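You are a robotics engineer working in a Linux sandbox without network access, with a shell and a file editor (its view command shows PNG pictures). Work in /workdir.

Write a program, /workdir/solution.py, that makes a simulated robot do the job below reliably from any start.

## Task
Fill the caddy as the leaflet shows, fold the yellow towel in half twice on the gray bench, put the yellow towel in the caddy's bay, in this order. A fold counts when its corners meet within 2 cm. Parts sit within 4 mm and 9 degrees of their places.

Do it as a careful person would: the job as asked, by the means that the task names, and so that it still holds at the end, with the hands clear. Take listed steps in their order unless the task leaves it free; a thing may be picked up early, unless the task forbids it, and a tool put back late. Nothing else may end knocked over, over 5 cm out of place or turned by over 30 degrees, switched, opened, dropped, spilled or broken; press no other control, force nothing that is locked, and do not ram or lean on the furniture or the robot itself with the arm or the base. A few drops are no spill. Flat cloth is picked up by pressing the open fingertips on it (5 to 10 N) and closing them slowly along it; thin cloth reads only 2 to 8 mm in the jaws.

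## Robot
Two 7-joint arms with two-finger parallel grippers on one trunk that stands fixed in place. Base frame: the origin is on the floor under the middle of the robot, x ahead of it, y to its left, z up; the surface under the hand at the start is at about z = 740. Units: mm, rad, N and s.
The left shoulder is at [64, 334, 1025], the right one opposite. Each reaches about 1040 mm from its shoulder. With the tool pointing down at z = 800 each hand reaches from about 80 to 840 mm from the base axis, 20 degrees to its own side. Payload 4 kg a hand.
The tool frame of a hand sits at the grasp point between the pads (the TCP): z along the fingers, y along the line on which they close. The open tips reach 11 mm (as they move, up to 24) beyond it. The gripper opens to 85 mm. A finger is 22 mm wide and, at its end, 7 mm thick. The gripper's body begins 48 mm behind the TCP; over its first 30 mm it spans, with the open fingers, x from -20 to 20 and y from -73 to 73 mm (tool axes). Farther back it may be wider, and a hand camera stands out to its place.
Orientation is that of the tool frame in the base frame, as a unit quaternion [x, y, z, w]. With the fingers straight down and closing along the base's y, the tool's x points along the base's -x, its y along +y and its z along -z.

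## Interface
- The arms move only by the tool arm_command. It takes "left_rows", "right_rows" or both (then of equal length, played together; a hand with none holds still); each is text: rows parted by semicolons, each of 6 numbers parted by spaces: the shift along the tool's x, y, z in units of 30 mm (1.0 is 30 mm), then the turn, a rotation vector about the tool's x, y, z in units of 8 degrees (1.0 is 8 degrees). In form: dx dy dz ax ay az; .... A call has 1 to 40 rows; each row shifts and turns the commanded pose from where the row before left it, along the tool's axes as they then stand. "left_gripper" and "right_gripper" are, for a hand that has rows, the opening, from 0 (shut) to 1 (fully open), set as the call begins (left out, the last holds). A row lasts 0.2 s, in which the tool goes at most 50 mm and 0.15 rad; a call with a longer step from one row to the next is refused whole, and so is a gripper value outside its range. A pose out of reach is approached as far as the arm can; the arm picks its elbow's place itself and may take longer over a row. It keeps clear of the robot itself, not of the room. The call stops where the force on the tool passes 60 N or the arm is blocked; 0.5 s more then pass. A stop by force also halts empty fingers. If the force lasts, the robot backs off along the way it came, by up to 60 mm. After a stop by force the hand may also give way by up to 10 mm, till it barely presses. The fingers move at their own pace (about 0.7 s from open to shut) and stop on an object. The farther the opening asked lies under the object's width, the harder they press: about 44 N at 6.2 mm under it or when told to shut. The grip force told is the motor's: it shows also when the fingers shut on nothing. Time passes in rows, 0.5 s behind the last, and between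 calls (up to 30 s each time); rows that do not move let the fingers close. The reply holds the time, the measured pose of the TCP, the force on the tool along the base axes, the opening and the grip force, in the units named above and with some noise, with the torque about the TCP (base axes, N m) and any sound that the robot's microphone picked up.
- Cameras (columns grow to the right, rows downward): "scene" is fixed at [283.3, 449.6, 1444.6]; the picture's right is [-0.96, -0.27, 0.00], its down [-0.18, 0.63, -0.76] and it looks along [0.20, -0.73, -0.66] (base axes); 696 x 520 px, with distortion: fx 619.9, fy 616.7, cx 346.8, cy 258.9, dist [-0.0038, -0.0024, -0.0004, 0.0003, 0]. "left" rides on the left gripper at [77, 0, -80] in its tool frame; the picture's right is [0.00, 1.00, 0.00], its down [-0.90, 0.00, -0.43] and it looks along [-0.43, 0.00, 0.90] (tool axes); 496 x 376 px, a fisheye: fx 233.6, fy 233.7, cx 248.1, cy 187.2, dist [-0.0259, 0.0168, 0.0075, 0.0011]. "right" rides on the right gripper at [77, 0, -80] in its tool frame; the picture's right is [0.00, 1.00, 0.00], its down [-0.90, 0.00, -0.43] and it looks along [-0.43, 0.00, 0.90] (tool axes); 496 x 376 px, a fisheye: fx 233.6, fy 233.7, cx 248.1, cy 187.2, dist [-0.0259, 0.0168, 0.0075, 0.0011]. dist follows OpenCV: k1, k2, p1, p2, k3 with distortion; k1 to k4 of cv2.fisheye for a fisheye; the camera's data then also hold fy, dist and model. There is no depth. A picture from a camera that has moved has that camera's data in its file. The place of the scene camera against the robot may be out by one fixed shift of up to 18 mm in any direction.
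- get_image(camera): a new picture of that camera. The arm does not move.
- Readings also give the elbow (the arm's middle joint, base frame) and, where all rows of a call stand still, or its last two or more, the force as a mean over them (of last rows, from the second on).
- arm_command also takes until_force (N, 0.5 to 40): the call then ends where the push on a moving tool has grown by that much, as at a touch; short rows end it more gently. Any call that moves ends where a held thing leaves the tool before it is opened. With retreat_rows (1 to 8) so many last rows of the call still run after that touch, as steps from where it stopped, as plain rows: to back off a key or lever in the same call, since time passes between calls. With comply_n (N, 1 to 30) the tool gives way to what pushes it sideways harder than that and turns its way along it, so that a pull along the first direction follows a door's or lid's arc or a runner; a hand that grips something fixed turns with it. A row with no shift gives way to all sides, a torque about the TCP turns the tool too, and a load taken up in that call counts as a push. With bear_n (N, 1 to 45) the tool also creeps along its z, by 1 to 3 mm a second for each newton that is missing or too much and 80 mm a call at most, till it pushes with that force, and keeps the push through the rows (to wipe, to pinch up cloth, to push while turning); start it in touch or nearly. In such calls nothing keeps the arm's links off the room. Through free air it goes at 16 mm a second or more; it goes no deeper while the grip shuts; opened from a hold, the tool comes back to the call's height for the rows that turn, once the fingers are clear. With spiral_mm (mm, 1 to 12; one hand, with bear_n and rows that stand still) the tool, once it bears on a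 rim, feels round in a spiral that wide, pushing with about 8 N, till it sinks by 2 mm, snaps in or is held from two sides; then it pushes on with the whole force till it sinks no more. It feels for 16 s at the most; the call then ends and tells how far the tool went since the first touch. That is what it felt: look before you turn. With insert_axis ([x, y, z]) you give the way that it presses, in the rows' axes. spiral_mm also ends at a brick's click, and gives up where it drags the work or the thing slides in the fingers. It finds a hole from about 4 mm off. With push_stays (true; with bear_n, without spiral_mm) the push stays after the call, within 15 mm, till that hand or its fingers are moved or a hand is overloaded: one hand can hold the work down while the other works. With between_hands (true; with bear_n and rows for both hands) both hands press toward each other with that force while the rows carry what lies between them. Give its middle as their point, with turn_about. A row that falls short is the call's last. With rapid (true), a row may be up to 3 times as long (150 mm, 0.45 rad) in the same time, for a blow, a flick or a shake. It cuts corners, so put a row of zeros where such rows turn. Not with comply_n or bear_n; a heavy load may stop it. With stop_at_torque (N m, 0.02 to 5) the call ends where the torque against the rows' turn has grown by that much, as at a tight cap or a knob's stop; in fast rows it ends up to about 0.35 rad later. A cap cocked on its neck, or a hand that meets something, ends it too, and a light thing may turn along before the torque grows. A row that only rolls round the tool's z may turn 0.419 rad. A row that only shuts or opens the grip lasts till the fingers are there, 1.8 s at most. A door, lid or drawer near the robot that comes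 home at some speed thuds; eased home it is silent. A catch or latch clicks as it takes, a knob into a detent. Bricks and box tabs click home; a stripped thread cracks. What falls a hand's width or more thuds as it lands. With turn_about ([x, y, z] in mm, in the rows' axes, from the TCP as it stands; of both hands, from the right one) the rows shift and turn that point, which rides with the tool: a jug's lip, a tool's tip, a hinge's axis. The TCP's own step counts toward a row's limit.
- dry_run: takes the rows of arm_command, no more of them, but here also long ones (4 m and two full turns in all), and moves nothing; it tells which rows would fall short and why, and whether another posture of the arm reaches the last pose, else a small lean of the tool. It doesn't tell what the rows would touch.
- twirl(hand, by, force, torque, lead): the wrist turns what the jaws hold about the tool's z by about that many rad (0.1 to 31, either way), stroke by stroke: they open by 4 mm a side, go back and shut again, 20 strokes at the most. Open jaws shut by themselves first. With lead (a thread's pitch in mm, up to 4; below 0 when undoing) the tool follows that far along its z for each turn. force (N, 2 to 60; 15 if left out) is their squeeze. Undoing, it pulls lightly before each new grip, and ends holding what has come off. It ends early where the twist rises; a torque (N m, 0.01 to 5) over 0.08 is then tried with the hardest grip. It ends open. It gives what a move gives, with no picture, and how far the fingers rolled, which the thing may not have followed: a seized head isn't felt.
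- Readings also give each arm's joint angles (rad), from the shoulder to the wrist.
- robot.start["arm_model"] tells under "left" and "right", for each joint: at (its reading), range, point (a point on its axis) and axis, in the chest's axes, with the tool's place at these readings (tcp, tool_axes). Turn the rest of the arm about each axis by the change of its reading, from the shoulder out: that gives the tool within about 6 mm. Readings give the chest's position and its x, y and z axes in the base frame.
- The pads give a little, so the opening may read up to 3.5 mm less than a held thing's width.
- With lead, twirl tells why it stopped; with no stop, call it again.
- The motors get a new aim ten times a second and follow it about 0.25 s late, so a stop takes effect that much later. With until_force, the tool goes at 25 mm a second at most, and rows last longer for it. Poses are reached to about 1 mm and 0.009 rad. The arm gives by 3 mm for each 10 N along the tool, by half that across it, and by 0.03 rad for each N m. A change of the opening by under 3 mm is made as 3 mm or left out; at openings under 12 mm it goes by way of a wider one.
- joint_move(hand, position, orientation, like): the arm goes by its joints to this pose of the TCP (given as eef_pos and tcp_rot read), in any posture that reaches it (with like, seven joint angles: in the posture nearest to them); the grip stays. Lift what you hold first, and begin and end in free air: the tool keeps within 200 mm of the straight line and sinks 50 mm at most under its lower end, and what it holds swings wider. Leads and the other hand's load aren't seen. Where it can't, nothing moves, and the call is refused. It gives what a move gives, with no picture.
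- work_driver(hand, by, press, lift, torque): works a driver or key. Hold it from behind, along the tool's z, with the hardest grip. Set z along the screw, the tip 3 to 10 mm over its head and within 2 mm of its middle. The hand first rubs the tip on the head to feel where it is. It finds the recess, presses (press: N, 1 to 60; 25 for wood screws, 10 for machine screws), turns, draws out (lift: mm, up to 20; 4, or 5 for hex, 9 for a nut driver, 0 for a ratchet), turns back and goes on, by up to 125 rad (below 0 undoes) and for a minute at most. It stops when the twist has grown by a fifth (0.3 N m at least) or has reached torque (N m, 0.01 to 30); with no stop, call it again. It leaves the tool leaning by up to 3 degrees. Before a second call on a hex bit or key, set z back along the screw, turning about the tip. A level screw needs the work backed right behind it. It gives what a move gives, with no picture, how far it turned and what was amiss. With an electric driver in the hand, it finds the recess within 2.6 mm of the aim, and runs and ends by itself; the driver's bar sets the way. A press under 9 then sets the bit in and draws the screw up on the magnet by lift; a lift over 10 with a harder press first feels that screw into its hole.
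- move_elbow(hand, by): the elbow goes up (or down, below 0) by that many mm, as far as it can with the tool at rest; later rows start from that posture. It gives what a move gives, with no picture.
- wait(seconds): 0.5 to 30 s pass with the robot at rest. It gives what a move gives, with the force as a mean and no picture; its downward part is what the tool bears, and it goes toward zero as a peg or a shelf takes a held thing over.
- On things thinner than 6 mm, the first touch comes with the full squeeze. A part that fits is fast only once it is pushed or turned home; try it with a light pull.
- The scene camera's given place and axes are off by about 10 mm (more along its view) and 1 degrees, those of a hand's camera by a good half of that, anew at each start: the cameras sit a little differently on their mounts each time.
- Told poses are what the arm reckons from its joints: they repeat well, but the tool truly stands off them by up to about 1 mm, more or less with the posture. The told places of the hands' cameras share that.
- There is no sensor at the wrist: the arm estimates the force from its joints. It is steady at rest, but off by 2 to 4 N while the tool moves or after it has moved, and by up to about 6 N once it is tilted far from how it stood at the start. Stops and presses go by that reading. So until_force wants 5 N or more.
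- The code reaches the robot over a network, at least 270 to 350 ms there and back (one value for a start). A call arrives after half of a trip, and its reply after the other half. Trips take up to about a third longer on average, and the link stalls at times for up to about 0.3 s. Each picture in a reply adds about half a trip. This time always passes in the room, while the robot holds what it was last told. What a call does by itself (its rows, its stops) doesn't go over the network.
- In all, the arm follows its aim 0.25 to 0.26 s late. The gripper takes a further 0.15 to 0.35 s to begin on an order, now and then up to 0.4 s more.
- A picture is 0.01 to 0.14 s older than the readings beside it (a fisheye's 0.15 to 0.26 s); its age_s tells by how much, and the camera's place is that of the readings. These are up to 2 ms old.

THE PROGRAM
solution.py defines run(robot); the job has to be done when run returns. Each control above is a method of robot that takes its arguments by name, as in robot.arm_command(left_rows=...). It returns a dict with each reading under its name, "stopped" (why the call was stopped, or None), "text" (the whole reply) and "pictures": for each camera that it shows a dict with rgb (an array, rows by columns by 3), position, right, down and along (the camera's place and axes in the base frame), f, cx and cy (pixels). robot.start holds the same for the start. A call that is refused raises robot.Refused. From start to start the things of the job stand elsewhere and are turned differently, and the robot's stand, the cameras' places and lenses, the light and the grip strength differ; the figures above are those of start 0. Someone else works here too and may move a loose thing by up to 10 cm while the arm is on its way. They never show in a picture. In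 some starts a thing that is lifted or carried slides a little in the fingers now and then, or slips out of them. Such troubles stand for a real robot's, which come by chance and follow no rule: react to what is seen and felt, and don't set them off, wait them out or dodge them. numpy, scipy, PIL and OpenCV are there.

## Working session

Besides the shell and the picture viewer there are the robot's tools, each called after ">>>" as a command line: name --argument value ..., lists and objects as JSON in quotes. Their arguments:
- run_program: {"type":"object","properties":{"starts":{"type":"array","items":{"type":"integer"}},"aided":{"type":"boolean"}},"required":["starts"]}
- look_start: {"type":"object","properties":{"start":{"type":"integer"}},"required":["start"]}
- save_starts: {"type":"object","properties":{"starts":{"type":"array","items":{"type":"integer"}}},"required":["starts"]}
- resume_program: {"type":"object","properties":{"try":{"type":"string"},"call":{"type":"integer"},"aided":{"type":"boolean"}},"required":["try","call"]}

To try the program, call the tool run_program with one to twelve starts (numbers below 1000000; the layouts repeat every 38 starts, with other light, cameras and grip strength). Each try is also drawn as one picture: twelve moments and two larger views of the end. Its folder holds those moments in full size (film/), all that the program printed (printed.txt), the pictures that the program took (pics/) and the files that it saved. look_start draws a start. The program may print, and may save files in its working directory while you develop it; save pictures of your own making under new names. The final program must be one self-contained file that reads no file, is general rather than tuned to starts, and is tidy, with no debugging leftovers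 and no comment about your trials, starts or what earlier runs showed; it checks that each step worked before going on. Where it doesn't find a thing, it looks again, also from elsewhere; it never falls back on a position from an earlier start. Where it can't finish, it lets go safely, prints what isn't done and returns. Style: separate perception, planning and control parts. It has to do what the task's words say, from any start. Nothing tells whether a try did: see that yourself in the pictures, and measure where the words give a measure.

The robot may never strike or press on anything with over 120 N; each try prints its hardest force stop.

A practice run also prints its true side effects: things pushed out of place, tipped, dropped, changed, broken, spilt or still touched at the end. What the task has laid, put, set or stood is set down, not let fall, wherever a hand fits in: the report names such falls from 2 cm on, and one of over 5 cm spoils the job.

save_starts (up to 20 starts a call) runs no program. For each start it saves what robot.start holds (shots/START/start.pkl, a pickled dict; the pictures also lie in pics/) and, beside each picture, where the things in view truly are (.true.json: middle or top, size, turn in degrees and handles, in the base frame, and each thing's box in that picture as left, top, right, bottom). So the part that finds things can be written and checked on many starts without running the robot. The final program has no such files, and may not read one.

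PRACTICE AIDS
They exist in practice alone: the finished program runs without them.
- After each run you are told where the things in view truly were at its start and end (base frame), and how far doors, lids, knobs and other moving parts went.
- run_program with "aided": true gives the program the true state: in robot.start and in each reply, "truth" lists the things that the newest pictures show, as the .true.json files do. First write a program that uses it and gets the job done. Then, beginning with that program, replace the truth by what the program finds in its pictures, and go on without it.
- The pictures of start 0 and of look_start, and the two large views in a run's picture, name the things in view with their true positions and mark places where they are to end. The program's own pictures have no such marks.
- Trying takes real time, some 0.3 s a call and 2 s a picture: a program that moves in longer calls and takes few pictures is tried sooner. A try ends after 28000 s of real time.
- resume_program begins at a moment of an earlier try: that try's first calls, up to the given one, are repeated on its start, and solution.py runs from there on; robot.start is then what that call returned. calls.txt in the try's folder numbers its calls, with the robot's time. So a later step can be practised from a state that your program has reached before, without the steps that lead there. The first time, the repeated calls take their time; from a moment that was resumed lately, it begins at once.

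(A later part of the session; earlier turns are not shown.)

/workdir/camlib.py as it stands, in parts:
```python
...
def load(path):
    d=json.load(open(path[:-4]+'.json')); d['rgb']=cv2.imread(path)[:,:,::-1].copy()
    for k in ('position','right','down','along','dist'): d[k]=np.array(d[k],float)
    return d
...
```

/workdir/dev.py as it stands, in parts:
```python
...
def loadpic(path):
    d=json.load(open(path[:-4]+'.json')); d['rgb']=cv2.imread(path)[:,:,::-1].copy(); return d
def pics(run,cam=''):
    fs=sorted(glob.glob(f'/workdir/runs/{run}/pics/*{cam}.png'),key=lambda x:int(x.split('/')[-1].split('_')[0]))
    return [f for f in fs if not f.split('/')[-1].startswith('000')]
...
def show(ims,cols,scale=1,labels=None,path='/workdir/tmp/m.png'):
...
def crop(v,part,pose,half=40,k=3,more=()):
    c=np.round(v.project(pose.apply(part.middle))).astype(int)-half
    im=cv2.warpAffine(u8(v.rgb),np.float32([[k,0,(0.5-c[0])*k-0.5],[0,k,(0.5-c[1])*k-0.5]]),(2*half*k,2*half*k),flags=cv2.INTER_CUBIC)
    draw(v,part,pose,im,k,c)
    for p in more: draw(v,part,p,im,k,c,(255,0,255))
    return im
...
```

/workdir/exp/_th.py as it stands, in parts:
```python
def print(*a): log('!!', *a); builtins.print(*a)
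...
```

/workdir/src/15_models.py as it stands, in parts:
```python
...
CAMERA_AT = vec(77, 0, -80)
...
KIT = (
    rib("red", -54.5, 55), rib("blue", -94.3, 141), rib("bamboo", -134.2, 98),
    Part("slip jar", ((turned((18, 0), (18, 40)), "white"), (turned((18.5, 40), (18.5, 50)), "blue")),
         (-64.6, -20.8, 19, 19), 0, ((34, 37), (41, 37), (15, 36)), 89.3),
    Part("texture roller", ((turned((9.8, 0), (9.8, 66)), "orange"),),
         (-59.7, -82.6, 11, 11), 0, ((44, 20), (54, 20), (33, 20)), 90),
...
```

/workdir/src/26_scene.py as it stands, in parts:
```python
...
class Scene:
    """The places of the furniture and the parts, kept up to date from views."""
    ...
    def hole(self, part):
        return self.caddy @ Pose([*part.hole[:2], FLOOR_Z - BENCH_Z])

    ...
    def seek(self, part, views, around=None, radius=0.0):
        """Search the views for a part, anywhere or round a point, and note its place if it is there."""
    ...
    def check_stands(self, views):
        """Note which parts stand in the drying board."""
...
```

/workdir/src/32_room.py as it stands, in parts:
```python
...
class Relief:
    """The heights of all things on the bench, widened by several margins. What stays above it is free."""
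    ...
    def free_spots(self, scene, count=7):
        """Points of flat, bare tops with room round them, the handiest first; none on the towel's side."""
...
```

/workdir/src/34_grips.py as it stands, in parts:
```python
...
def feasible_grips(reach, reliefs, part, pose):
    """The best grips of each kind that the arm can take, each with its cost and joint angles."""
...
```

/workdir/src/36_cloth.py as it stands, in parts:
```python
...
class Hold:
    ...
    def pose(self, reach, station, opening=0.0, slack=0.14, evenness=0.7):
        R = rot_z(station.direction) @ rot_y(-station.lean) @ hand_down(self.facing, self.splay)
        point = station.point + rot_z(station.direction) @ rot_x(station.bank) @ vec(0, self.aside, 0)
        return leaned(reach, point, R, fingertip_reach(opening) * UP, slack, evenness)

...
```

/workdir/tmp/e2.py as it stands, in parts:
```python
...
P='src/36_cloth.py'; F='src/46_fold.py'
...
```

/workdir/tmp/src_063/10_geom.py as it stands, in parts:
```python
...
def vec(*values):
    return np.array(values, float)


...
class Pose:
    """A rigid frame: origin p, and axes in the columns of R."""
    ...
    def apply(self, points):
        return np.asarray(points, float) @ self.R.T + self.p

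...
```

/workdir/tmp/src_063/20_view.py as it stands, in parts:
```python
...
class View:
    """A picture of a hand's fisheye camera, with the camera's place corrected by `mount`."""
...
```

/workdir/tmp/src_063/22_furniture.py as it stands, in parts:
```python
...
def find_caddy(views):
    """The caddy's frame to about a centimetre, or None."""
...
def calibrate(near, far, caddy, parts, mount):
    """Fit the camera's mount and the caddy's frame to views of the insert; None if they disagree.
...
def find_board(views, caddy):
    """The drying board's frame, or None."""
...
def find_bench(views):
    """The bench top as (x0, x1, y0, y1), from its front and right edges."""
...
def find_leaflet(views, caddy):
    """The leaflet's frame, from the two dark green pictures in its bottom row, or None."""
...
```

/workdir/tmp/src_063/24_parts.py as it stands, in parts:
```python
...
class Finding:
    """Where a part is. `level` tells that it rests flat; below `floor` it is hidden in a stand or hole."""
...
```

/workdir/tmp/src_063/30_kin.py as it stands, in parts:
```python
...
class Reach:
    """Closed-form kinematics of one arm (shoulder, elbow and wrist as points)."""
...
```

```bash
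cd /workdir; cat src/24_parts.py | sed -n '150,293p'; cat > tmp/r1001.py <<'E'
exec(open('dev.py').read())
def uview(f,mount=np.zeros(6),w=85):
    d=loadpic(f); Rc=np.array([d['right'],d['down'],d['along']]).T
    Rt=Rc@np.array([[0,1,0],[-0.9026,0,-0.4305],[-0.4305,0,0.9026]])
    Rt=Rotation.from_matrix(Rt).as_matrix()
    return View(d,mount,Pose(np.array(d['position'])-Rt@CAMERA_AT,Rt),w)
if __name__=='__main__':
    fs=pics('064_start1001','right'); print([f.split('/')[-1][:3] for f in fs])
    far=[uview(f) for f in fs[:4]]; C=find_caddy(far); near=[uview(f) for f in fs[6:10]]
    m,C=calibrate(near,far,C,KIT,np.zeros(6)); far=[uview(f,m) for f in fs[:4]]
    sc=Scene(find_bench(far),C,find_board(far,C),find_leaflet(far,C)); sc.check_stands(far)
    for p in KIT:
        if p not in sc.parts: sc.seek(p,far)
    sc.parts[KIT[0]]=Finding(sc.hole(KIT[0]),0,False)
    part=KIT[1]; vs=[uview(f,m,22) for f in fs[-3:]]
    print(sc.seek(part,vs,vec(490,-330,760),170)); f=sc.parts[part]; print(f.pose.apply(part.middle),f.pose.R.round(2).tolist(),f.likeness,f.level,f.floor)
    pickle.dump((sc.bench,[(P.p,P.R) for P in (sc.caddy,sc.board,sc.leaflet)],{p.name:(f.pose.p,f.pose.R) for p,f in sc.parts.items()},m),open('tmp/s1001.pkl','wb'))
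    st=pickle.load(open('shots/13/start.pkl','rb')); reach=Reach(st['arm_model']['right'],np.array(st['chest position'],float))
    rel=Relief(sc,without=part),Relief(sc); print(len(feasible_grips(reach,rel,part,f.pose)), list(rel[0].free_spots(sc)))
    show([crop(v,part,f.pose,70,3) for v in vs],3)
E
python3 tmp/r1001.py
```

```text
        amounts = amounts + step
        pose = nudged(part, start, amounts @ ways)
    return pose


def colour_match(sights, pose, floor=0.0):
    """From -1 to 1: how well the pixels under a part's shape have its colours."""
    sums = [sight.overlap(pose, floor) for sight in sights]
    return sum(total / (count + 30) for total, count in sums) / (sum(count / (count + 30) for _, count in sums) + 0.1)


def likeness(sights, pose, floor=0.0):
    """From -1 to 1: how well a part at a pose fits the views in colour and outline."""
    hits = seen = 0.0
    for sight in sights:
        edges = sight.edges(pose, floor, 2)
        if edges:
            _, _, out, sure, clear = edges
            hits += (sure * np.exp(-0.5 * (out / 0.9) ** 2)).sum() / (clear.sum() + 10)
            seen += clear.sum() / (clear.sum() + 10)
    return 0.4 * colour_match(sights, pose, floor) + 0.6 * hits / (seen + 0.1)


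def tilt_of(pose):
    return float(np.degrees(np.arccos(np.clip(pose.R[2, 2], -1, 1))))


def reversed_pose(part, pose):
    """The pose of the part with its ends swapped."""
    return pose @ Pose([0, 0, part.height], rot_x(180))


def resting(part, R, middle, level):
    """The pose of a part, turned as R, with its middle over a point and its lowest point on a level."""
    return Pose(at_height(middle - R @ part.middle, level - (part.vertices @ R.T)[:, 2].min()), R)


def settled(part, pose, levels):
    """The nearest pose in which the part stands or lies flat on one of the levels; None if none is near."""
    tilt = tilt_of(pose)
    if tilt < 14 or tilt > 166:
        R = rot_vector(swing_between(pose.R[:, 2], UP * np.sign(pose.R[2, 2]))) @ pose.R
    elif abs(tilt - part.lying) < 10:
        R = rot_z(bearing(pose.R[:, 2])) @ rot_y(part.lying)
        if part.is_blade:
            if abs(pose.R[2, 0]) < 0.97:
                return None
            R = R @ rot_z(0 if pose.R[2, 0] < 0 else 180)
    else:
        return None
    middle = pose.apply(part.middle)
    options = [resting(part, R, middle, level) for level in levels]
    best = min(options, key=lambda option: abs(option.apply(part.middle)[2] - middle[2]))
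    return best if abs(best.apply(part.middle)[2] - middle[2]) < 7 else None


@dataclass
class Finding:
    """Where a part is. `level` tells that it rests flat; below `floor` it is hidden in a stand or hole."""
    pose: Pose
    likeness: float
    level: bool
    floor: float = 0.0
    inspected: bool = False

    def merit(self):
        return self.likeness + 0.07 * (self.level or self.floor > 0)


def refine(sights, pose, levels):
    """The best finding near a pose, resting flat on one of `levels(point)` if that fits as well."""
    part = sights[0].part
    free = track(sights, pose, reaches=(4, 3) + FINE)
    findings = [Finding(free, likeness(sights, free), False)]
    for guess in (pose, free):
        flat = settled(part, guess, levels(guess.apply(part.middle)))
        if flat is not None:
            flat = track(sights, flat, ON_A_LEVEL, reaches=FINE)
            findings.append(Finding(flat, likeness(sights, flat), True))
    return max(findings, key=Finding.merit)


def attitudes(part):
    """Ways in which a part may stand, lie or lean."""
    for tilt in (0, part.lying, 60) if part.is_reversible else (0, 180, part.lying, 60, 120):
        upright = tilt % 180 == 0
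        turn = 360 if not upright or part.is_blade else 90 if part.turns else 1
        step = (15 if part.height < 100 else 6) * (2 if tilt in (60, 120) else 1)
        for yaw in range(0, turn, step):
            for roll in (0, 180) if part.is_blade and not upright else (0,):
                yield rot_z(yaw) @ rot_y(tilt) @ rot_z(roll)


def likely_spots(sights, colour, grid, allowed, size, count=3):
    """Places on the bench where the views agree on a colour."""
    layers = []
    for z in BENCH_Z + vec(10, 25, 45):
        points = grid.points(z)
        pixels = [sight.view.project(points) for sight in sights]
        total = sum(sample(np.maximum(s.evidence[colour], -0.4), at) for s, at in zip(sights, pixels))
        seen = sum(sample(s.clear, at) for s, at in zip(sights, pixels))
        layers.append(cv2.GaussianBlur(total / (seen + 0.3), (0, 0), size / grid.step))
    heat = np.where(allowed, np.max(layers, axis=0), -1)
    enough = max(heat.max() - 0.45, -0.2)
    for _ in range(count):
        row, column = np.unravel_index(heat.argmax(), heat.shape)
        if heat[row, column] < enough:
            return
        yield grid.place(row, column)
        heat[np.hypot(grid.x - grid.x[row, column], grid.y - grid.y[row, column]) < 30] = -1


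def guesses_at(sights, spot, anchor, level, count=4):
    """The likeliest distinct poses of a part whose point `anchor` is near a spot."""
    part, scored, kept = sights[0].part, [], []
    shifts = Grid(-21, 22, -21, 22, 3.0).points(0.0).reshape(-1, 3)
    for R in attitudes(part):
        pose = resting(part, R, spot + R @ (part.middle - anchor), level)
        total, seen = np.sum([sight.scan(pose, shifts) for sight in sights], axis=0)
        scores = total / (seen + 0.3)
        scored.append((scores.max(), pose.shifted(shifts[scores.argmax()])))
    for _, pose in sorted(scored, key=lambda entry: -entry[0]):
        if len(kept) < count and all(differ(part, pose, other) for other in kept):
            kept.append(pose)
    return kept


def search(sights, grid, allowed, levels):
    """Findings that may be a part, anywhere in the allowed cells of a grid."""
    part, findings = sights[0].part, []
    colour = part.mark
    vertices = np.vstack([vertices for vertices, c in part.pieces if c == colour])
    anchor, size = (vertices.min(axis=0) + vertices.max(axis=0)) / 2, np.median(np.ptp(vertices, axis=0))
    for spot in likely_spots(sights, colour, grid, allowed, min(size, 30) / 4):
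        near = sorted(sights, key=lambda s: distance(s.view.camera.p, spot) / (s.shows(Pose(spot)) + 0.01))[:3]
        findings += [refine(near, pose, levels) for pose in guesses_at(near, spot, anchor, max(levels(spot)))]
    return findings


def differ(part, a, b):
    """Are two attitudes of a part clearly not the same?"""
    return a.R[:, 2] @ b.R[:, 2] < 0.7 or (part.is_blade and a.R[:, 1] @ b.R[:, 1] < 0.7)


['005', '007', '010', '012', '015', '019', '035', '037', '040', '042', '045', '049', '054', '061', '064', '066', '070', '079', '081', '084']
True
[ 484.3 -315.7  743. ] [[-0.0, 0.22, 0.97], [0.0, -0.97, 0.22], [1.0, 0.0, 0.0]] 0.828527684100999 True 0.0
24 [array([ 540., -626.,  740.]), array([ 666., -500.,  740.]), array([ 636., -598.,  740.]), array([ 470., -698.,  740.]), array([ 612., -696.,  740.]), array([ 734., -574.,  740.]), array([ 764., -478.,  740.])]
```

View /workdir/tmp/m.png

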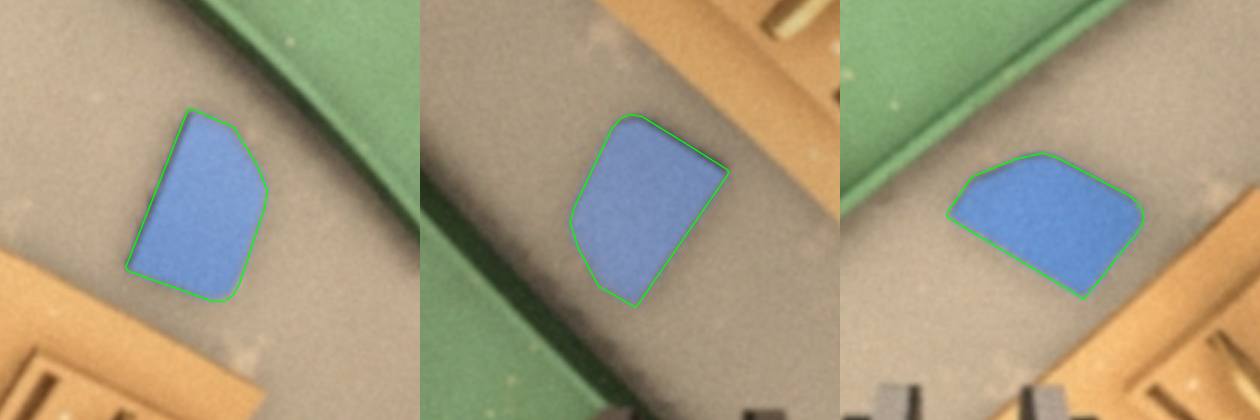

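```bash
cd /workdir && ls src && cat src/34_grips.py
```

```text
00_head.py
10_geom.py
15_models.py
20_view.py
22_furniture.py
24_parts.py
26_scene.py
28_towel.py
30_kin.py
32_room.py
34_grips.py
36_cloth.py
40_arm.py
42_survey.py
44_pack.py
46_fold.py
50_job.py
90_dev.py
# ============================================================================
# Planning: how to take a part and put it somewhere
# ============================================================================

MARGIN_COSTS = np.array([5.0, 2.0, 0.6, 0.0])
AWKWARD = 9.0     # cost beyond which a part is rather stood up first than taken straight to its hole
PAD_DEPTH = 11.0  # how far from the fingertips the pads meet a part


@dataclass
class Grip:
    """A way to hold a part: the tool's pose in the part's frame, and the jaws' openings."""
    tool: Pose
    width: float
    opening: float
    cost: float = 0.0

    @property
    def release(self):
        return min(self.width + 12, FULL_OPENING)


@dataclass
class Transfer:
    """A grip on a part that is at `start` and is to go to `target`."""
    grip: Grip
    start: Pose
    target: Pose
    cost: float


def grips(part, pose):
    """Grips with the fingers across the part and pointing down, more or less."""
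    def grip(point, R, width, extra, cost):
        tool = Pose(point, R).backed(fingertip_reach(width) - PAD_DEPTH)
        return Grip(tool, width, min(width + extra, FULL_OPENING), cost + 0.8 * (extra < 20))

    upward = pose.R[2]
    upright = abs(upward[2]) > 0.95
    if part.is_blade:
        spins, holds = ((0, 180), ((19, BLADE_LENGTH),)) if abs(upward[0]) > 0.9 else ((90, -90), part.holds)
    else:
        spins, holds = range(0, 360, 15) if upright else bearing(upward) + vec(0, 180, 18, -18, 162, 198), part.holds
    for spin, lean in itertools.product(spins, range(-180, 180, 15 if upright and not part.is_blade else 5)):
        R = hand_down(spin, lean)
        if (pose.R @ R)[2, 2] < -0.5:
            for (rank, (height, width)), extra in itertools.product(enumerate(holds), (22, 10)):
                if not part.has_flats(height) or abs(wrap(spin, 90)) < 5:
                    yield grip(height * UP, R, width, extra, 0.2 * rank ** 2 + 3 * abs((pose.R @ R)[2, 1]))
    if not (upright or part.is_blade) and part.height < FULL_OPENING - 15:
        for side, lean, aside, extra in itertools.product((90, -90), range(-45, 46, 15), (0, 6, -6), (22, 10)):
            R = pose.R.T @ hand_down(bearing(pose.R[:, 2]) + side, lean)
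            yield grip(part.middle + aside * R[:, 0], R, part.height, extra, 2 + abs(aside) / 6)


def posture_cost(reach, poses):
    """How awkward tool poses are for the arm; infinite out of its reach."""
    q, slack = reach.posture(poses)
    R = stacked(poses)[1]
    lean, camera_low = np.arccos(np.clip(-R[:, 2, 2], -1, 1)), np.maximum(-R[:, 2, 0], 0)
    cost = (4 * np.maximum(0.5 - slack, 0) + 1.5 * lean ** 2 + camera_low + 0.4 * np.abs(q[:, 4])
            + 0.12 * q[:, 6] ** 2 + 4 * np.maximum(0.45 - np.abs(q[:, 5]), 0))
    return np.where(slack > 0.04, cost, np.inf), q


def approach_cost(reach, poses):
    """The same for tool poses that the hand comes down to."""
    cost, q = posture_cost(reach, poses)
    p, R = stacked(poses)
    for lift in (50, 100):
        elbow = reach.joints(p + lift * UP, R)[0][:, 3]
        cost[reach.limit[3] - np.abs(elbow) < 0.07] = np.inf
    return cost, q


def room_cost(reliefs, poses, opening, width):
    """How tight tool poses are; infinite where the hand would touch. The fingers may go round the part."""
    fingers, body = hand_points(opening)
    fingers = np.vstack([fingers, hand_points(width)[0]])
    free = (reliefs[0].rise(poses, fingers) < -0.9) & (reliefs[1].rise(poses, body) < -8)
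    return np.where(free, MARGIN_COSTS[:, None], np.inf).min(axis=0)


def raised_off_floor(grip, part, pose):
    """The grip with the fingertips kept over what the part rests on; None if too little of it is then held."""
    tool, floor = pose @ grip.tool, pose.apply(part.vertices)[:, 2].min()
    lowest = min(tool.apply(box_corners(*pad))[:, 2].min() for pad in hand_boxes(grip.width)[:2])
    lift = max(floor + 1.5 - lowest, 0)
    bite = tool.apply(vec(0, 0, fingertip_reach(grip.width) - PAD_DEPTH))[2] - lowest - lift
    if bite < 1.4:
        return None
    tool = pose.inverse() @ tool.shifted(lift * UP)
    return Grip(tool, grip.width, grip.opening, grip.cost + 0.3 * max(7 - bite, 0))


def feasible_grips(reach, reliefs, part, pose):
    """The best grips of each kind that the arm can take, each with its cost and joint angles."""
    options = [raised_off_floor(grip, part, pose) for grip in grips(part, pose)]
    kinds = {}
    for grip in filter(None, options):
        kinds.setdefault((grip.opening, grip.width), []).append(grip)
    found = []
    for (opening, width), kind in kinds.items():
        poses = [pose @ grip.tool for grip in kind]
        cost, q = approach_cost(reach, poses)
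        cost = cost + room_cost(reliefs, poses, opening, width) + [grip.cost for grip in kind]
        found += [entry for entry in zip(cost, kind, q) if np.isfinite(entry[0])]
    return sorted(found, key=lambda entry: entry[0])


def best_target(reach, relief, grip, targets, now):
    """Of (pose, cost) pairs for a gripped part, the pose best reached from joint angles `now`, and its cost."""
    poses = [target @ grip.tool for target, _ in targets]
    cost, q = approach_cost(reach, poses)
    bends_back = q[:, 5] * now[5] < 0
    cost = cost + 0.25 * np.abs(q - now)[:, 4:].sum(axis=1) + 3 * bends_back + [extra for _, extra in targets]
    best = [index for index in np.argsort(cost)[:30] if np.isfinite(cost[index])]
    if not best:
        return None, np.inf
    cost = cost[best] + room_cost((relief, relief), [poses[index] for index in best], grip.release, grip.width)
    return targets[best[cost.argmin()]][0], cost.min()


def plan_transfer(reach, scene, part, misses, targets):
    """The cheapest way to take a part to one of the targets, or None. Grasps like those that missed cost more."""
    reliefs = Relief(scene, without=part), Relief(scene)
    pose, best = scene.parts[part].pose, Transfer(None, None, None, np.inf)
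    for start in (pose, reversed_pose(part, pose)) if part.is_reversible else (pose,):
        for cost, grip, q in feasible_grips(reach, reliefs, part, start)[:150]:
            cost += 3 * sum((start @ grip.tool).is_near(miss, 30, 0.4) for miss in misses)
            if cost < best.cost:
                target, placing = best_target(reach, reliefs[0], grip, targets, q)
                if cost + placing < best.cost:
                    best = Transfer(grip, start, target, cost + placing)
    return best if best.grip else None


def centred(part, held, grip):
    """A part's pose in the tool frame once the closing pads have centred and squared it."""
    closing, axis = vec(0, 1, 0), held.R[:, 2]
    on_faces = part.is_blade or abs(axis @ closing) > 0.9
    across = held.R @ grip.tool.R[:, 1] if on_faces else unit(closing - axis * (axis @ closing))
    pads = held.apply(grip.tool.apply(vec(0, 0, 12)))
    return held.turned(rot_vector(swing_between(across, closing)), pads).shifted(-pads[1] * closing)


def vantage(reach, relief, point, camera, now, facing=None):
    """A tool pose with the camera at or near a place from which it sees a point well, or None."""
    inward = unit(at_height(reach.shoulder - camera, 0))
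    poses, costs = [], []
    for pull, turn, lean in itertools.product((0, 60, 130, 220), range(-180, 180, 15), range(0, 61, 10)):
        R, place = hand_down(turn, lean), camera + pull * inward
        aim = np.degrees(np.arccos(np.clip(R @ CAMERA_AIM @ unit(point - place), -1, 1)))
        if aim < 24:
            poses.append(Pose(place - R @ CAMERA_AT, R))
            costs.append(pull / 30 + (aim / 16) ** 2 + (0 if facing is None else abs(wrap(turn - facing)) / 15))
    cost, q = posture_cost(reach, poses)
    cost = cost + costs + 0.3 * np.abs(q - now)[:, 4:].sum(axis=1)
    cost[relief.rise(poses, np.vstack(hand_points(FULL_OPENING)))[-1] > -20] = np.inf
    return poses[cost.argmin()] if np.isfinite(cost.min()) else None


def beside(reach, pose, length):
    """A tool pose moved along the jaws' line, to the side that suits the arm."""
    poses = [pose.shifted(side * length * unit(at_height(pose.R[:, 1], 0))) for side in (1, -1)]
    return poses[posture_cost(reach, poses)[0].argmin()]


def hole_targets(scene, part):
    hole, turns = scene.hole(part), part.turns or 24
    return [(hole @ Pose(np.zeros(3), rot_z(360 * k / turns)), 0.0) for k in range(turns)]


def aside_targets(reach, scene, part, tilt):
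    """Poses of a part standing (tilt 0) or lying on free spots, each with the cost of taking it up again."""
    targets = []
    for spot, yaw in itertools.product(Relief(scene, without=part).free_spots(scene), range(0, 360, 30)):
        pose = resting(part, rot_z(yaw) @ rot_y(tilt), spot, spot[2])
        hands = [hand_down(yaw + 180, 40), hand_down(yaw, -35)] if tilt else [hand_down(yaw + 90), hand_down(yaw - 90)]
        targets.append((pose, posture_cost(reach, [Pose(spot + 35 * UP, R) for R in hands])[0].min()))
    return targets


def plan_step(reach, scene, part, misses):
    """A transfer into the part's hole or, failing that, one that leaves it better placed."""
    transfer_to = partial(plan_transfer, reach, scene, part, misses)
    plan = transfer_to(hole_targets(scene, part))
    if plan is not None and plan.cost < AWKWARD:
        return plan
    standing = transfer_to(aside_targets(reach, scene, part, 0))
    if plan is not None and (standing is None or standing.cost > plan.cost - 1 or tilt_of(plan.start) < 20):
        return plan
    return standing or transfer_to(aside_targets(reach, scene, part, part.lying))
```

```bash
cd /workdir && cat src/46_fold.py
```

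```text
# ============================================================================
# Control: folding the towel and stowing it
# ============================================================================

MOST_STEPS = 18


class Folder:
    """Opens the towel out, folds it and lays it in the bay; each step is chosen from a new look at it."""

    def __init__(self, rig, scene):
        self.rig, self.scene = rig, scene
        self.arms = self.left, self.right = rig.left, rig.right
        self.place = scene.caddy.apply(vec(40, 230, 0))  # where the towel is expected
        self.sheet = TOWEL  # its length and width, the way round that it last lay flat
        self.flap = 0.0     # how much of its far end was turned back in laying it
        self.folds = 0
        self.openings = 0   # how often it has been opened out
        self.layings = 0    # how often it may still be laid anew before it is opened out again
        self.crease_inset = 14  # how far behind the last crease the leading finger sets down to pick it up

    @property
    def site(self):
        return Site(self.scene)

    def fold_and_stow(self):
        troubles = 0
        for _ in range(MOST_STEPS):
            try:
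                if troubles > 1:
                    troubles = 0
                    self.fetch()
                elif self.advance():
                    return
                troubles = 0
            except (Trouble, self.rig.robot.Refused) as trouble:
                print(f"towel: {trouble}")
                troubles += 1
                self.let_go()
        raise Trouble("the towel could not be folded and laid in the bay")

    def advance(self):
        """Look at the towel and take the step that it calls for; True once it lies folded in the bay."""
        self.rest(self.left)
        if self.folds == 2:
            watch_caddy(self.right, self.scene)
        outline, caddy = self.look(self.place, (400, 330, 270)[self.folds], (3, 5, 11)[self.folds]), self.scene.caddy
        if self.folds == 2 and lies_in_bay(outline, caddy) and self.is_neat(outline.panel(caddy.yaw - 90), 2, 1.4):
            return True
        panel, hem = outline.panel(10), best_hem(outline, {arm.side: arm.reach for arm in self.arms})
        while self.folds and not self.is_neat(panel, self.folds):
            self.folds -= 1
        if caddy_gaps(outline.border, caddy).min() < 0:
            self.fetch()
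        elif self.folds == 2:
            self.flatten_corners(panel)
            self.stow(panel)
        elif self.folds == 1:
            self.fold_strip(panel)
        elif self.is_neat(panel, 0):
            self.fold_sheet(panel)
        elif self.layings and outline.area > 0.58 * np.prod(TOWEL) and hem.flaw < 70:
            self.lay_anew(hem)
        else:
            self.open_out(outline)
        return False

    def is_neat(self, panel, folds, limit=1.0):
        return misfit(panel, self.sheet, folds, self.flap) < limit + 0.1 * max(self.openings - 2, 0)

    def clear_caddy(self):
        """Take the towel away if it lies on the caddy or close by it."""
        if caddy_gaps(self.look(self.place, 380, 15).border, self.scene.caddy).min() < 20:
            self.fetch()

    # ---- the steps

    def fetch(self):
        """Take the towel from wherever it lies and draw it out on the site."""
        arm, site = self.right, self.site
        self.rest(self.left)
        self.folds = self.layings = 0
        outline = self.look(self.place, 380, 15)
        self.lift_heap(arm, outline, heap_tip(outline, self.scene))
        self.lay({arm: Hold(facing=70)}, trailing(site.at(75, 220), site.at(330, 60)), 40)
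        self.place = site.at(200, 140)

    def open_out(self, outline):
        """Get two opposite corners in hand, then two neighbouring ones, and lay the towel flat by these."""
        site = self.site
        self.place = site.at(200, 170)
        self.openings += 1
        holds = self.pair(min(self.take_opposite_corners(outline) + 50, 385) / 2, -90)
        self.convey(holds, [Station(site.at(100, 170, 310))] + laying(Station(site.at(290, 200, 12)), 200)[6:])
        self.release([self.right], 40)
        triangle = self.look(site.at(130, 200), 270, 3, whole=False)
        edge, half = pair_pinch(self.fingertips(self.left), triangle.farthest_along(195))
        holds = {self.left: Hold(half - 7, 90, 20), self.right: Hold(7 - half, 90)}
        self.pinch({self.right: holds[self.right]}, edge.moved(11, lean=2), FOLD_PINCH)
        self.lay_flat(holds, edge, 250)
        self.flap, self.layings = 0.0, 3

    def take_opposite_corners(self, outline):
        """Hang the towel from one hand and catch its lowest corner with the other, by turns; tells the last length."""
        tip, top = heap_tip(outline, self.scene), self.site.overhead
        holder = self.left if tip[1] > self.site.at(0, 170)[1] else self.right
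        self.rest(self.rig.other(holder))
        self.lift_heap(holder, outline, tip)
        length = self.catch_lowest(self.rig.other(holder))
        for share in (0.75, 0.7, 0.68, 0.68):
            holder = self.hand_over(holder, length)
            length = self.catch_lowest(self.rig.other(holder))
            if length > share * np.hypot(*TOWEL):
                middle = top - length / 2 * UP
                self.convey({arm: level_hold(arm.side, length / 2 - 20) for arm in self.arms},
                            wheeling(middle, at_height(middle, 1120), (90 * SIDES[holder.side], 0)), 40)
                return length
        raise Trouble("no two opposite corners were found")

    def lift_heap(self, arm, outline, tip):
        station, hold = tip_pinch(outline, tip, 28, 20)
        self.pinch({arm: hold}, station, FOLD_PINCH)
        self.convey({arm: Hold()}, [Station(station.point + 380 * UP)], 40)

    def catch_lowest(self, arm):
        """Grip the lowest tip of the towel that hangs from the other hand; tells how far below that hand it was."""
        holder, hold, top = self.rig.other(arm), level_hold(arm.side), self.site.overhead
        ahead, aside = heading(hold.facing + 180), heading(hold.facing + 90)
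        for turn, depth, bite in ((0, 25, 5), (-25, 32, 11), (18, 36, 19)):
            self.convey({holder: level_hold(holder.side)}, [Station(top, turn * SIDES[holder.side])], 40, 4)
            views, stand = [], top - 170 * ahead
            for offset in (0, 85, -85):
                length = hanging_length(views[0], top) if views else 350
                station = Station(stand + offset * aside + (42 - length) * UP)
                arm.go(hold.pose(arm.reach, station), Relief(self.scene), FULL_OPENING)
                views.append(arm.look())
            tip = hanging_tip(views, top, bite)
            if tip is None or tip[2] > top[2] - 190:
                continue
            way = tip + (stand - tip) @ ahead * ahead, tip - 65 * ahead, tip + depth * ahead
            level, before, there = (hold.pose(arm.reach, Station(point)) for point in way)
            arm.move(level, before, there, step=30)
            arm.set_opening(0)
            self.squeeze([arm])
            if self.has_cloth(arm):
                return distance(top, arm.pose.apply(FINGERTIPS))
            arm.move(before, opening=FULL_OPENING)
        raise Trouble("its lowest corner could not be caught")

    def hand_over(self, holder, length):
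        """Bring the lower hand to the top, and let the towel hang from it alone; tells that hand."""
        sign, top, half = SIDES[holder.side], self.site.overhead, min(length / 2 - 25, 150)
        self.convey({arm: level_hold(arm.side, half) for arm in self.arms},
                    wheeling(top - length / 2 * UP, top + rot_x(-58 * sign) @ vec(0, sign * half, 0),
                             (90 * sign, -58 * sign)), 40)
        holder.set_opening(FULL_OPENING)
        holder.move(holder.aim.backed(55), settle=0)
        return self.rig.other(holder)

    def pair(self, half, right_facing=90):
        return {self.left: Hold(half, 90), self.right: Hold(-half, right_facing)}

    def lay_anew(self, hem):
        """Take a spread towel by the ends of a side, hang it and lay it flat."""
        holds = {arm: hem.holds[arm.side] for arm in self.arms}
        self.flap, self.layings = HEM_INSET, self.layings - 1
        self.pinch(holds, hem.station, FOLD_PINCH)
        self.lay_flat(holds, hem.station, 228)

    def lay_flat(self, holds, start, length):
        """Hang the towel by the ends of a hem and lay it in the near right corner of the site."""
        self.convey(holds, turning(start, Station(self.site.at(100, 170, 335)), 0.3), 35, 0)
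        half = self.tauten(max(TOWEL) - 12)
        holds = {arm: replace(hold, aside=SIDES[arm.side] * half) for arm, hold in holds.items()}
        self.place = self.site.at(180, 22 + half)
        self.lay(holds, laying(Station(self.site.at(302, 22 + half, 12), 0, -25), length, 25), 16)

    def tauten(self, span):
        """Draw the hands apart, to a span at most, until the cloth between them is taut; tells half their distance."""
        across = self.fingertips(self.left) - self.fingertips(self.right)
        shift = (span * unit(across) - across) / 2
        self.rig.move({arm: [arm.aim.shifted(SIDES[arm.side] * shift)] for arm in self.arms}, 2, until_force=6)
        return distance(*map(self.fingertips, self.arms)) / 2 - 2

    def fold_sheet(self, panel):
        """Lift the towel by the middles of two sides, so that it hangs double, and lay it along the site."""
        self.sheet = sheet_size(panel)
        start, half = middle_pinch(panel)
        start = start.moved((self.sheet[0] - 2 - panel.lengths.mean()) / 2)
        holds = {self.left: Hold(half - 13, 90), self.right: Hold(13 - half, 90)}
        self.pinch(holds, start, FOLD_PINCH)
        self.lay_doubled(holds, start, Station(self.site.at(228, 68, 8), -62, -30), self.sheet[0] / 2 - 20)

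    def fold_strip(self, panel):
        """Do the same with the halved towel, whose crease lies on the right.

        The left hand presses hard and not far from the right one, so that the lower layer buckles with the upper.
        """
        start, half = middle_pinch(panel)
        holds = {self.left: Hold(half - 44, 90, -7), self.right: Hold(9 - half, -90, -11)}
        self.pinch(holds, start, FOLD_PINCH, 17)
        self.lay_doubled(holds, start, Station(self.site.at(205, 115, 8), 0, -30), (self.sheet[1] - FOLD_PINCH) / 2)

    def flatten_corners(self, panel):
        """Come down slantwise on the four corners, which curl up where they were held, and keep them down a while."""
        arm, corner = self.right, panel.corners[1]

        def over(inset, height):
            point = corner + inset * unit(panel.middle - corner) + height * UP
            return Hold(0, 90).pose(arm.reach, Station(point, panel.direction))

        arm.go(over(34, 60), Relief(self.scene), 0)
        arm.move(over(34, 25), step=12, settle=0)
        self.press({arm: over(9, 8)}, 10)
        arm.hold_still(35, bear_n=10)
        arm.shift(70 * UP, step=20, settle=0)

    def stow(self, panel):
        """Pinch all layers by the last crease, draw the towel into the bay and smooth the pleat out again."""
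        arm, sweep = self.right, 2 - WIDE_PINCH / 2
        lead = panel.lengths.mean() / 2 - self.crease_inset - WIDE_PINCH / 2 + sweep
        holds, start = {arm: Hold(0, 90)}, Station(panel.middle, panel.direction).moved(lead)
        self.pinch(holds, start.moved(-sweep), WIDE_PINCH, 10, sweep)
        stations = [start.moved(up=14)]
        if arm.width < EIGHT_LAYERS and self.crease_inset > 0:
            self.crease_inset = -4
        else:
            self.place, stations = self.scene.caddy.apply(BAY_MIDDLE), stowing(start, self.scene.caddy, lead)
        self.unpleat(holds, stations)

    def unpleat(self, holds, stations):
        """Take the pinched towel through stations, and draw its pleat out flat with the leading fingertip."""
        arm, last = self.right, stations[-1]
        self.convey(holds, stations + [last.moved(lean=-15)], 13)
        self.press({arm: arm.aim.shifted(-16 * UP)}, 6)
        arm.hold_still(1, WIDE_PINCH, bear_n=6)
        self.rig.play({arm: between(arm.aim, arm.aim.shifted(35 * heading(last.direction)), 7)}, bear_n=6)
        arm.shift(80 * UP, step=20, settle=0)

    # ---- looking and handling

    def look(self, point, height, thickness, whole=True):
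        """The towel's outline, seen from over a point and, if need be, from elsewhere too."""
        arm, views = self.right, []
        elsewhere = [self.site.at(200, 200), self.scene.caddy.p, self.site.at(100, 0), self.site.at(300, 100)]
        for _ in range(6):
            arm.go(overlook(arm.reach, at_height(point, BENCH_Z + height)), Relief(self.scene), FULL_OPENING)
            views.append(arm.look())
            outline = find_towel(views, self.scene, thickness)
            if outline is None and elsewhere:
                point, height = elsewhere.pop(0), 400
            elif outline is not None and whole and len(outline.cut) and len(views) < 4:
                point = (outline.cut.mean(axis=0) + outline.middle) / 2
            elif outline is not None:
                self.place = outline.middle
                return outline
        raise Trouble("the towel was not found")

    def rest(self, arm):
        pose = rest_pose(arm.reach, self.site, arm.side)
        if not arm.is_at(pose):
            arm.go(pose, Relief(self.scene))

    @staticmethod
    def fingertips(arm):
        return at_height(arm.pose.apply(FINGERTIPS), BENCH_Z)

    @staticmethod
    def has_cloth(arm):
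        return 0.3 < arm.width < 16

    def pinch(self, holds, station, opening, force=7, sweep=0.0):
        """Pinch the cloth at a station; a hand that misses it tries again with its fingers wider apart."""
        for arm in sorted(holds, key=lambda arm: arm is self.left):
            arm.go(holds[arm].pose(arm.reach, station.moved(up=75), opening), Relief(self.scene), opening)
        empty = list(holds)
        for width in np.maximum(opening, (0, 44, WIDE_PINCH)):
            self.gather({arm: holds[arm].pressing(arm.reach, station, width) for arm in empty},
                        width, force, sweep * heading(station.direction))
            empty = [arm for arm in empty if not self.has_cloth(arm)]
            if not empty:
                self.rig.move({arm: [arm.aim.shifted(14 * UP)] for arm in holds}, settle=0)
                return
        self.release([arm for arm in self.arms if arm in holds or self.has_cloth(arm)], opening)
        raise Trouble("the fingers did not catch it")

    def gather(self, poses, opening, force, sweep):
        """Press the open fingertips on the cloth and close them along it, shifting by `sweep` meanwhile."""
        self.rig.move({arm: [pose.shifted(45 * UP)] for arm, pose in poses.items()}, 30, opening, 0)
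        self.press(poses, force)
        rows = round(opening / 4.4) if sweep.any() else 1
        self.rig.play({arm: between(arm.aim, arm.aim.shifted(sweep), rows) for arm in poses}, 0, bear_n=force)
        for arm in poses:
            if arm.width > (5.5, 5.5, 10)[self.folds]:
                self.unjam(arm)
        self.squeeze(list(poses))

    def press(self, poses, force):
        """Lower hands toward poses until they touch, and on until they bear with a force."""
        self.rig.move({arm: [pose] for arm, pose in poses.items()}, until_force=force + 3)
        self.rig.play({arm: [arm.aim] * 7 for arm in poses}, settle=0, bear_n=force)

    @staticmethod
    def unjam(arm):
        """Tip over a pleat that stands crosswise between the pads and holds them apart."""
        upright = arm.aim
        tipped = upright.turned(rot_vector(0.24 * upright.R[:, 0]), upright.apply(FINGERTIPS)).shifted(3 * UP)
        arm.move(tipped, opening=18)
        arm.set_opening(0)
        arm.move(upright, settle=0)

    def squeeze(self, arms):
        """Ease and shut the fingers again where the cloth has yielded and left them without force."""
        for _ in range(2):
            slack = {arm: [arm.aim] for arm in arms if arm.grip_force < 10}
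            for opening in (4.5, 0) if slack else ():
                self.rig.play(slack, opening, 0)

    def convey(self, holds, stations, step=28.0, settle=1):
        """Take held cloth through stations."""
        paths = {arm: [hold.pose(arm.reach, station) for station in stations] for arm, hold in holds.items()}
        stopped = self.rig.move(paths, step, settle=settle)
        if stopped or not all(arm.is_at(path[-1]) for arm, path in paths.items()):
            raise Trouble(f"the hands did not get it to its place: {stopped or 'out of reach'}")
        if not all(self.has_cloth(arm) for arm in holds):
            raise Trouble("it slipped from the fingers")

    def lay(self, holds, stations, opening):
        self.convey(holds, stations)
        self.release(list(holds), opening)

    def lay_doubled(self, holds, start, last, length):
        """Lift the cloth until it hangs double and so long, let it come to rest, and lay it up to the last station."""
        stations = laying(last, length, trail=25)
        self.folds, self.layings = self.folds + 1, 0
        self.place = at_height(last.moved(-length / 2).point, BENCH_Z)
        self.lay(holds, turning(start, stations[0], 0) + stations, 16)

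    def release(self, arms, opening):
        """Open the fingers, draw them out of the cloth and rise."""
        self.rig.play({arm: [arm.aim] for arm in arms}, opening, 0)
        paths = {}
        for arm in arms:
            clear = arm.pose.backed(35).apply(FINGERTIPS)
            paths[arm] = [leaned(arm.reach, point, arm.pose.R, FINGERTIPS) for point in (clear, clear + 60 * UP)]
        self.rig.move(paths, 15, settle=0)

    def let_go(self):
        """Open the fingers and withdraw, after laying on the site whatever hangs from them."""
        holder = next(filter(self.has_cloth, self.arms), None)
        for arm in self.arms:
            if arm is not holder and not arm.is_at(rest_pose(arm.reach, self.site, arm.side)):
                self.release([arm], 60)
                self.rest(arm)
        if holder:
            self.place = self.site.at(170, 150)
            height = np.clip(holder.pose.p[2] - BENCH_Z, 150, 330)
            self.lay({holder: Hold(facing=45)}, [Station(self.site.at(110, 170, height)),
                                                 Station(self.site.at(260, 130, 25))], 60)
```

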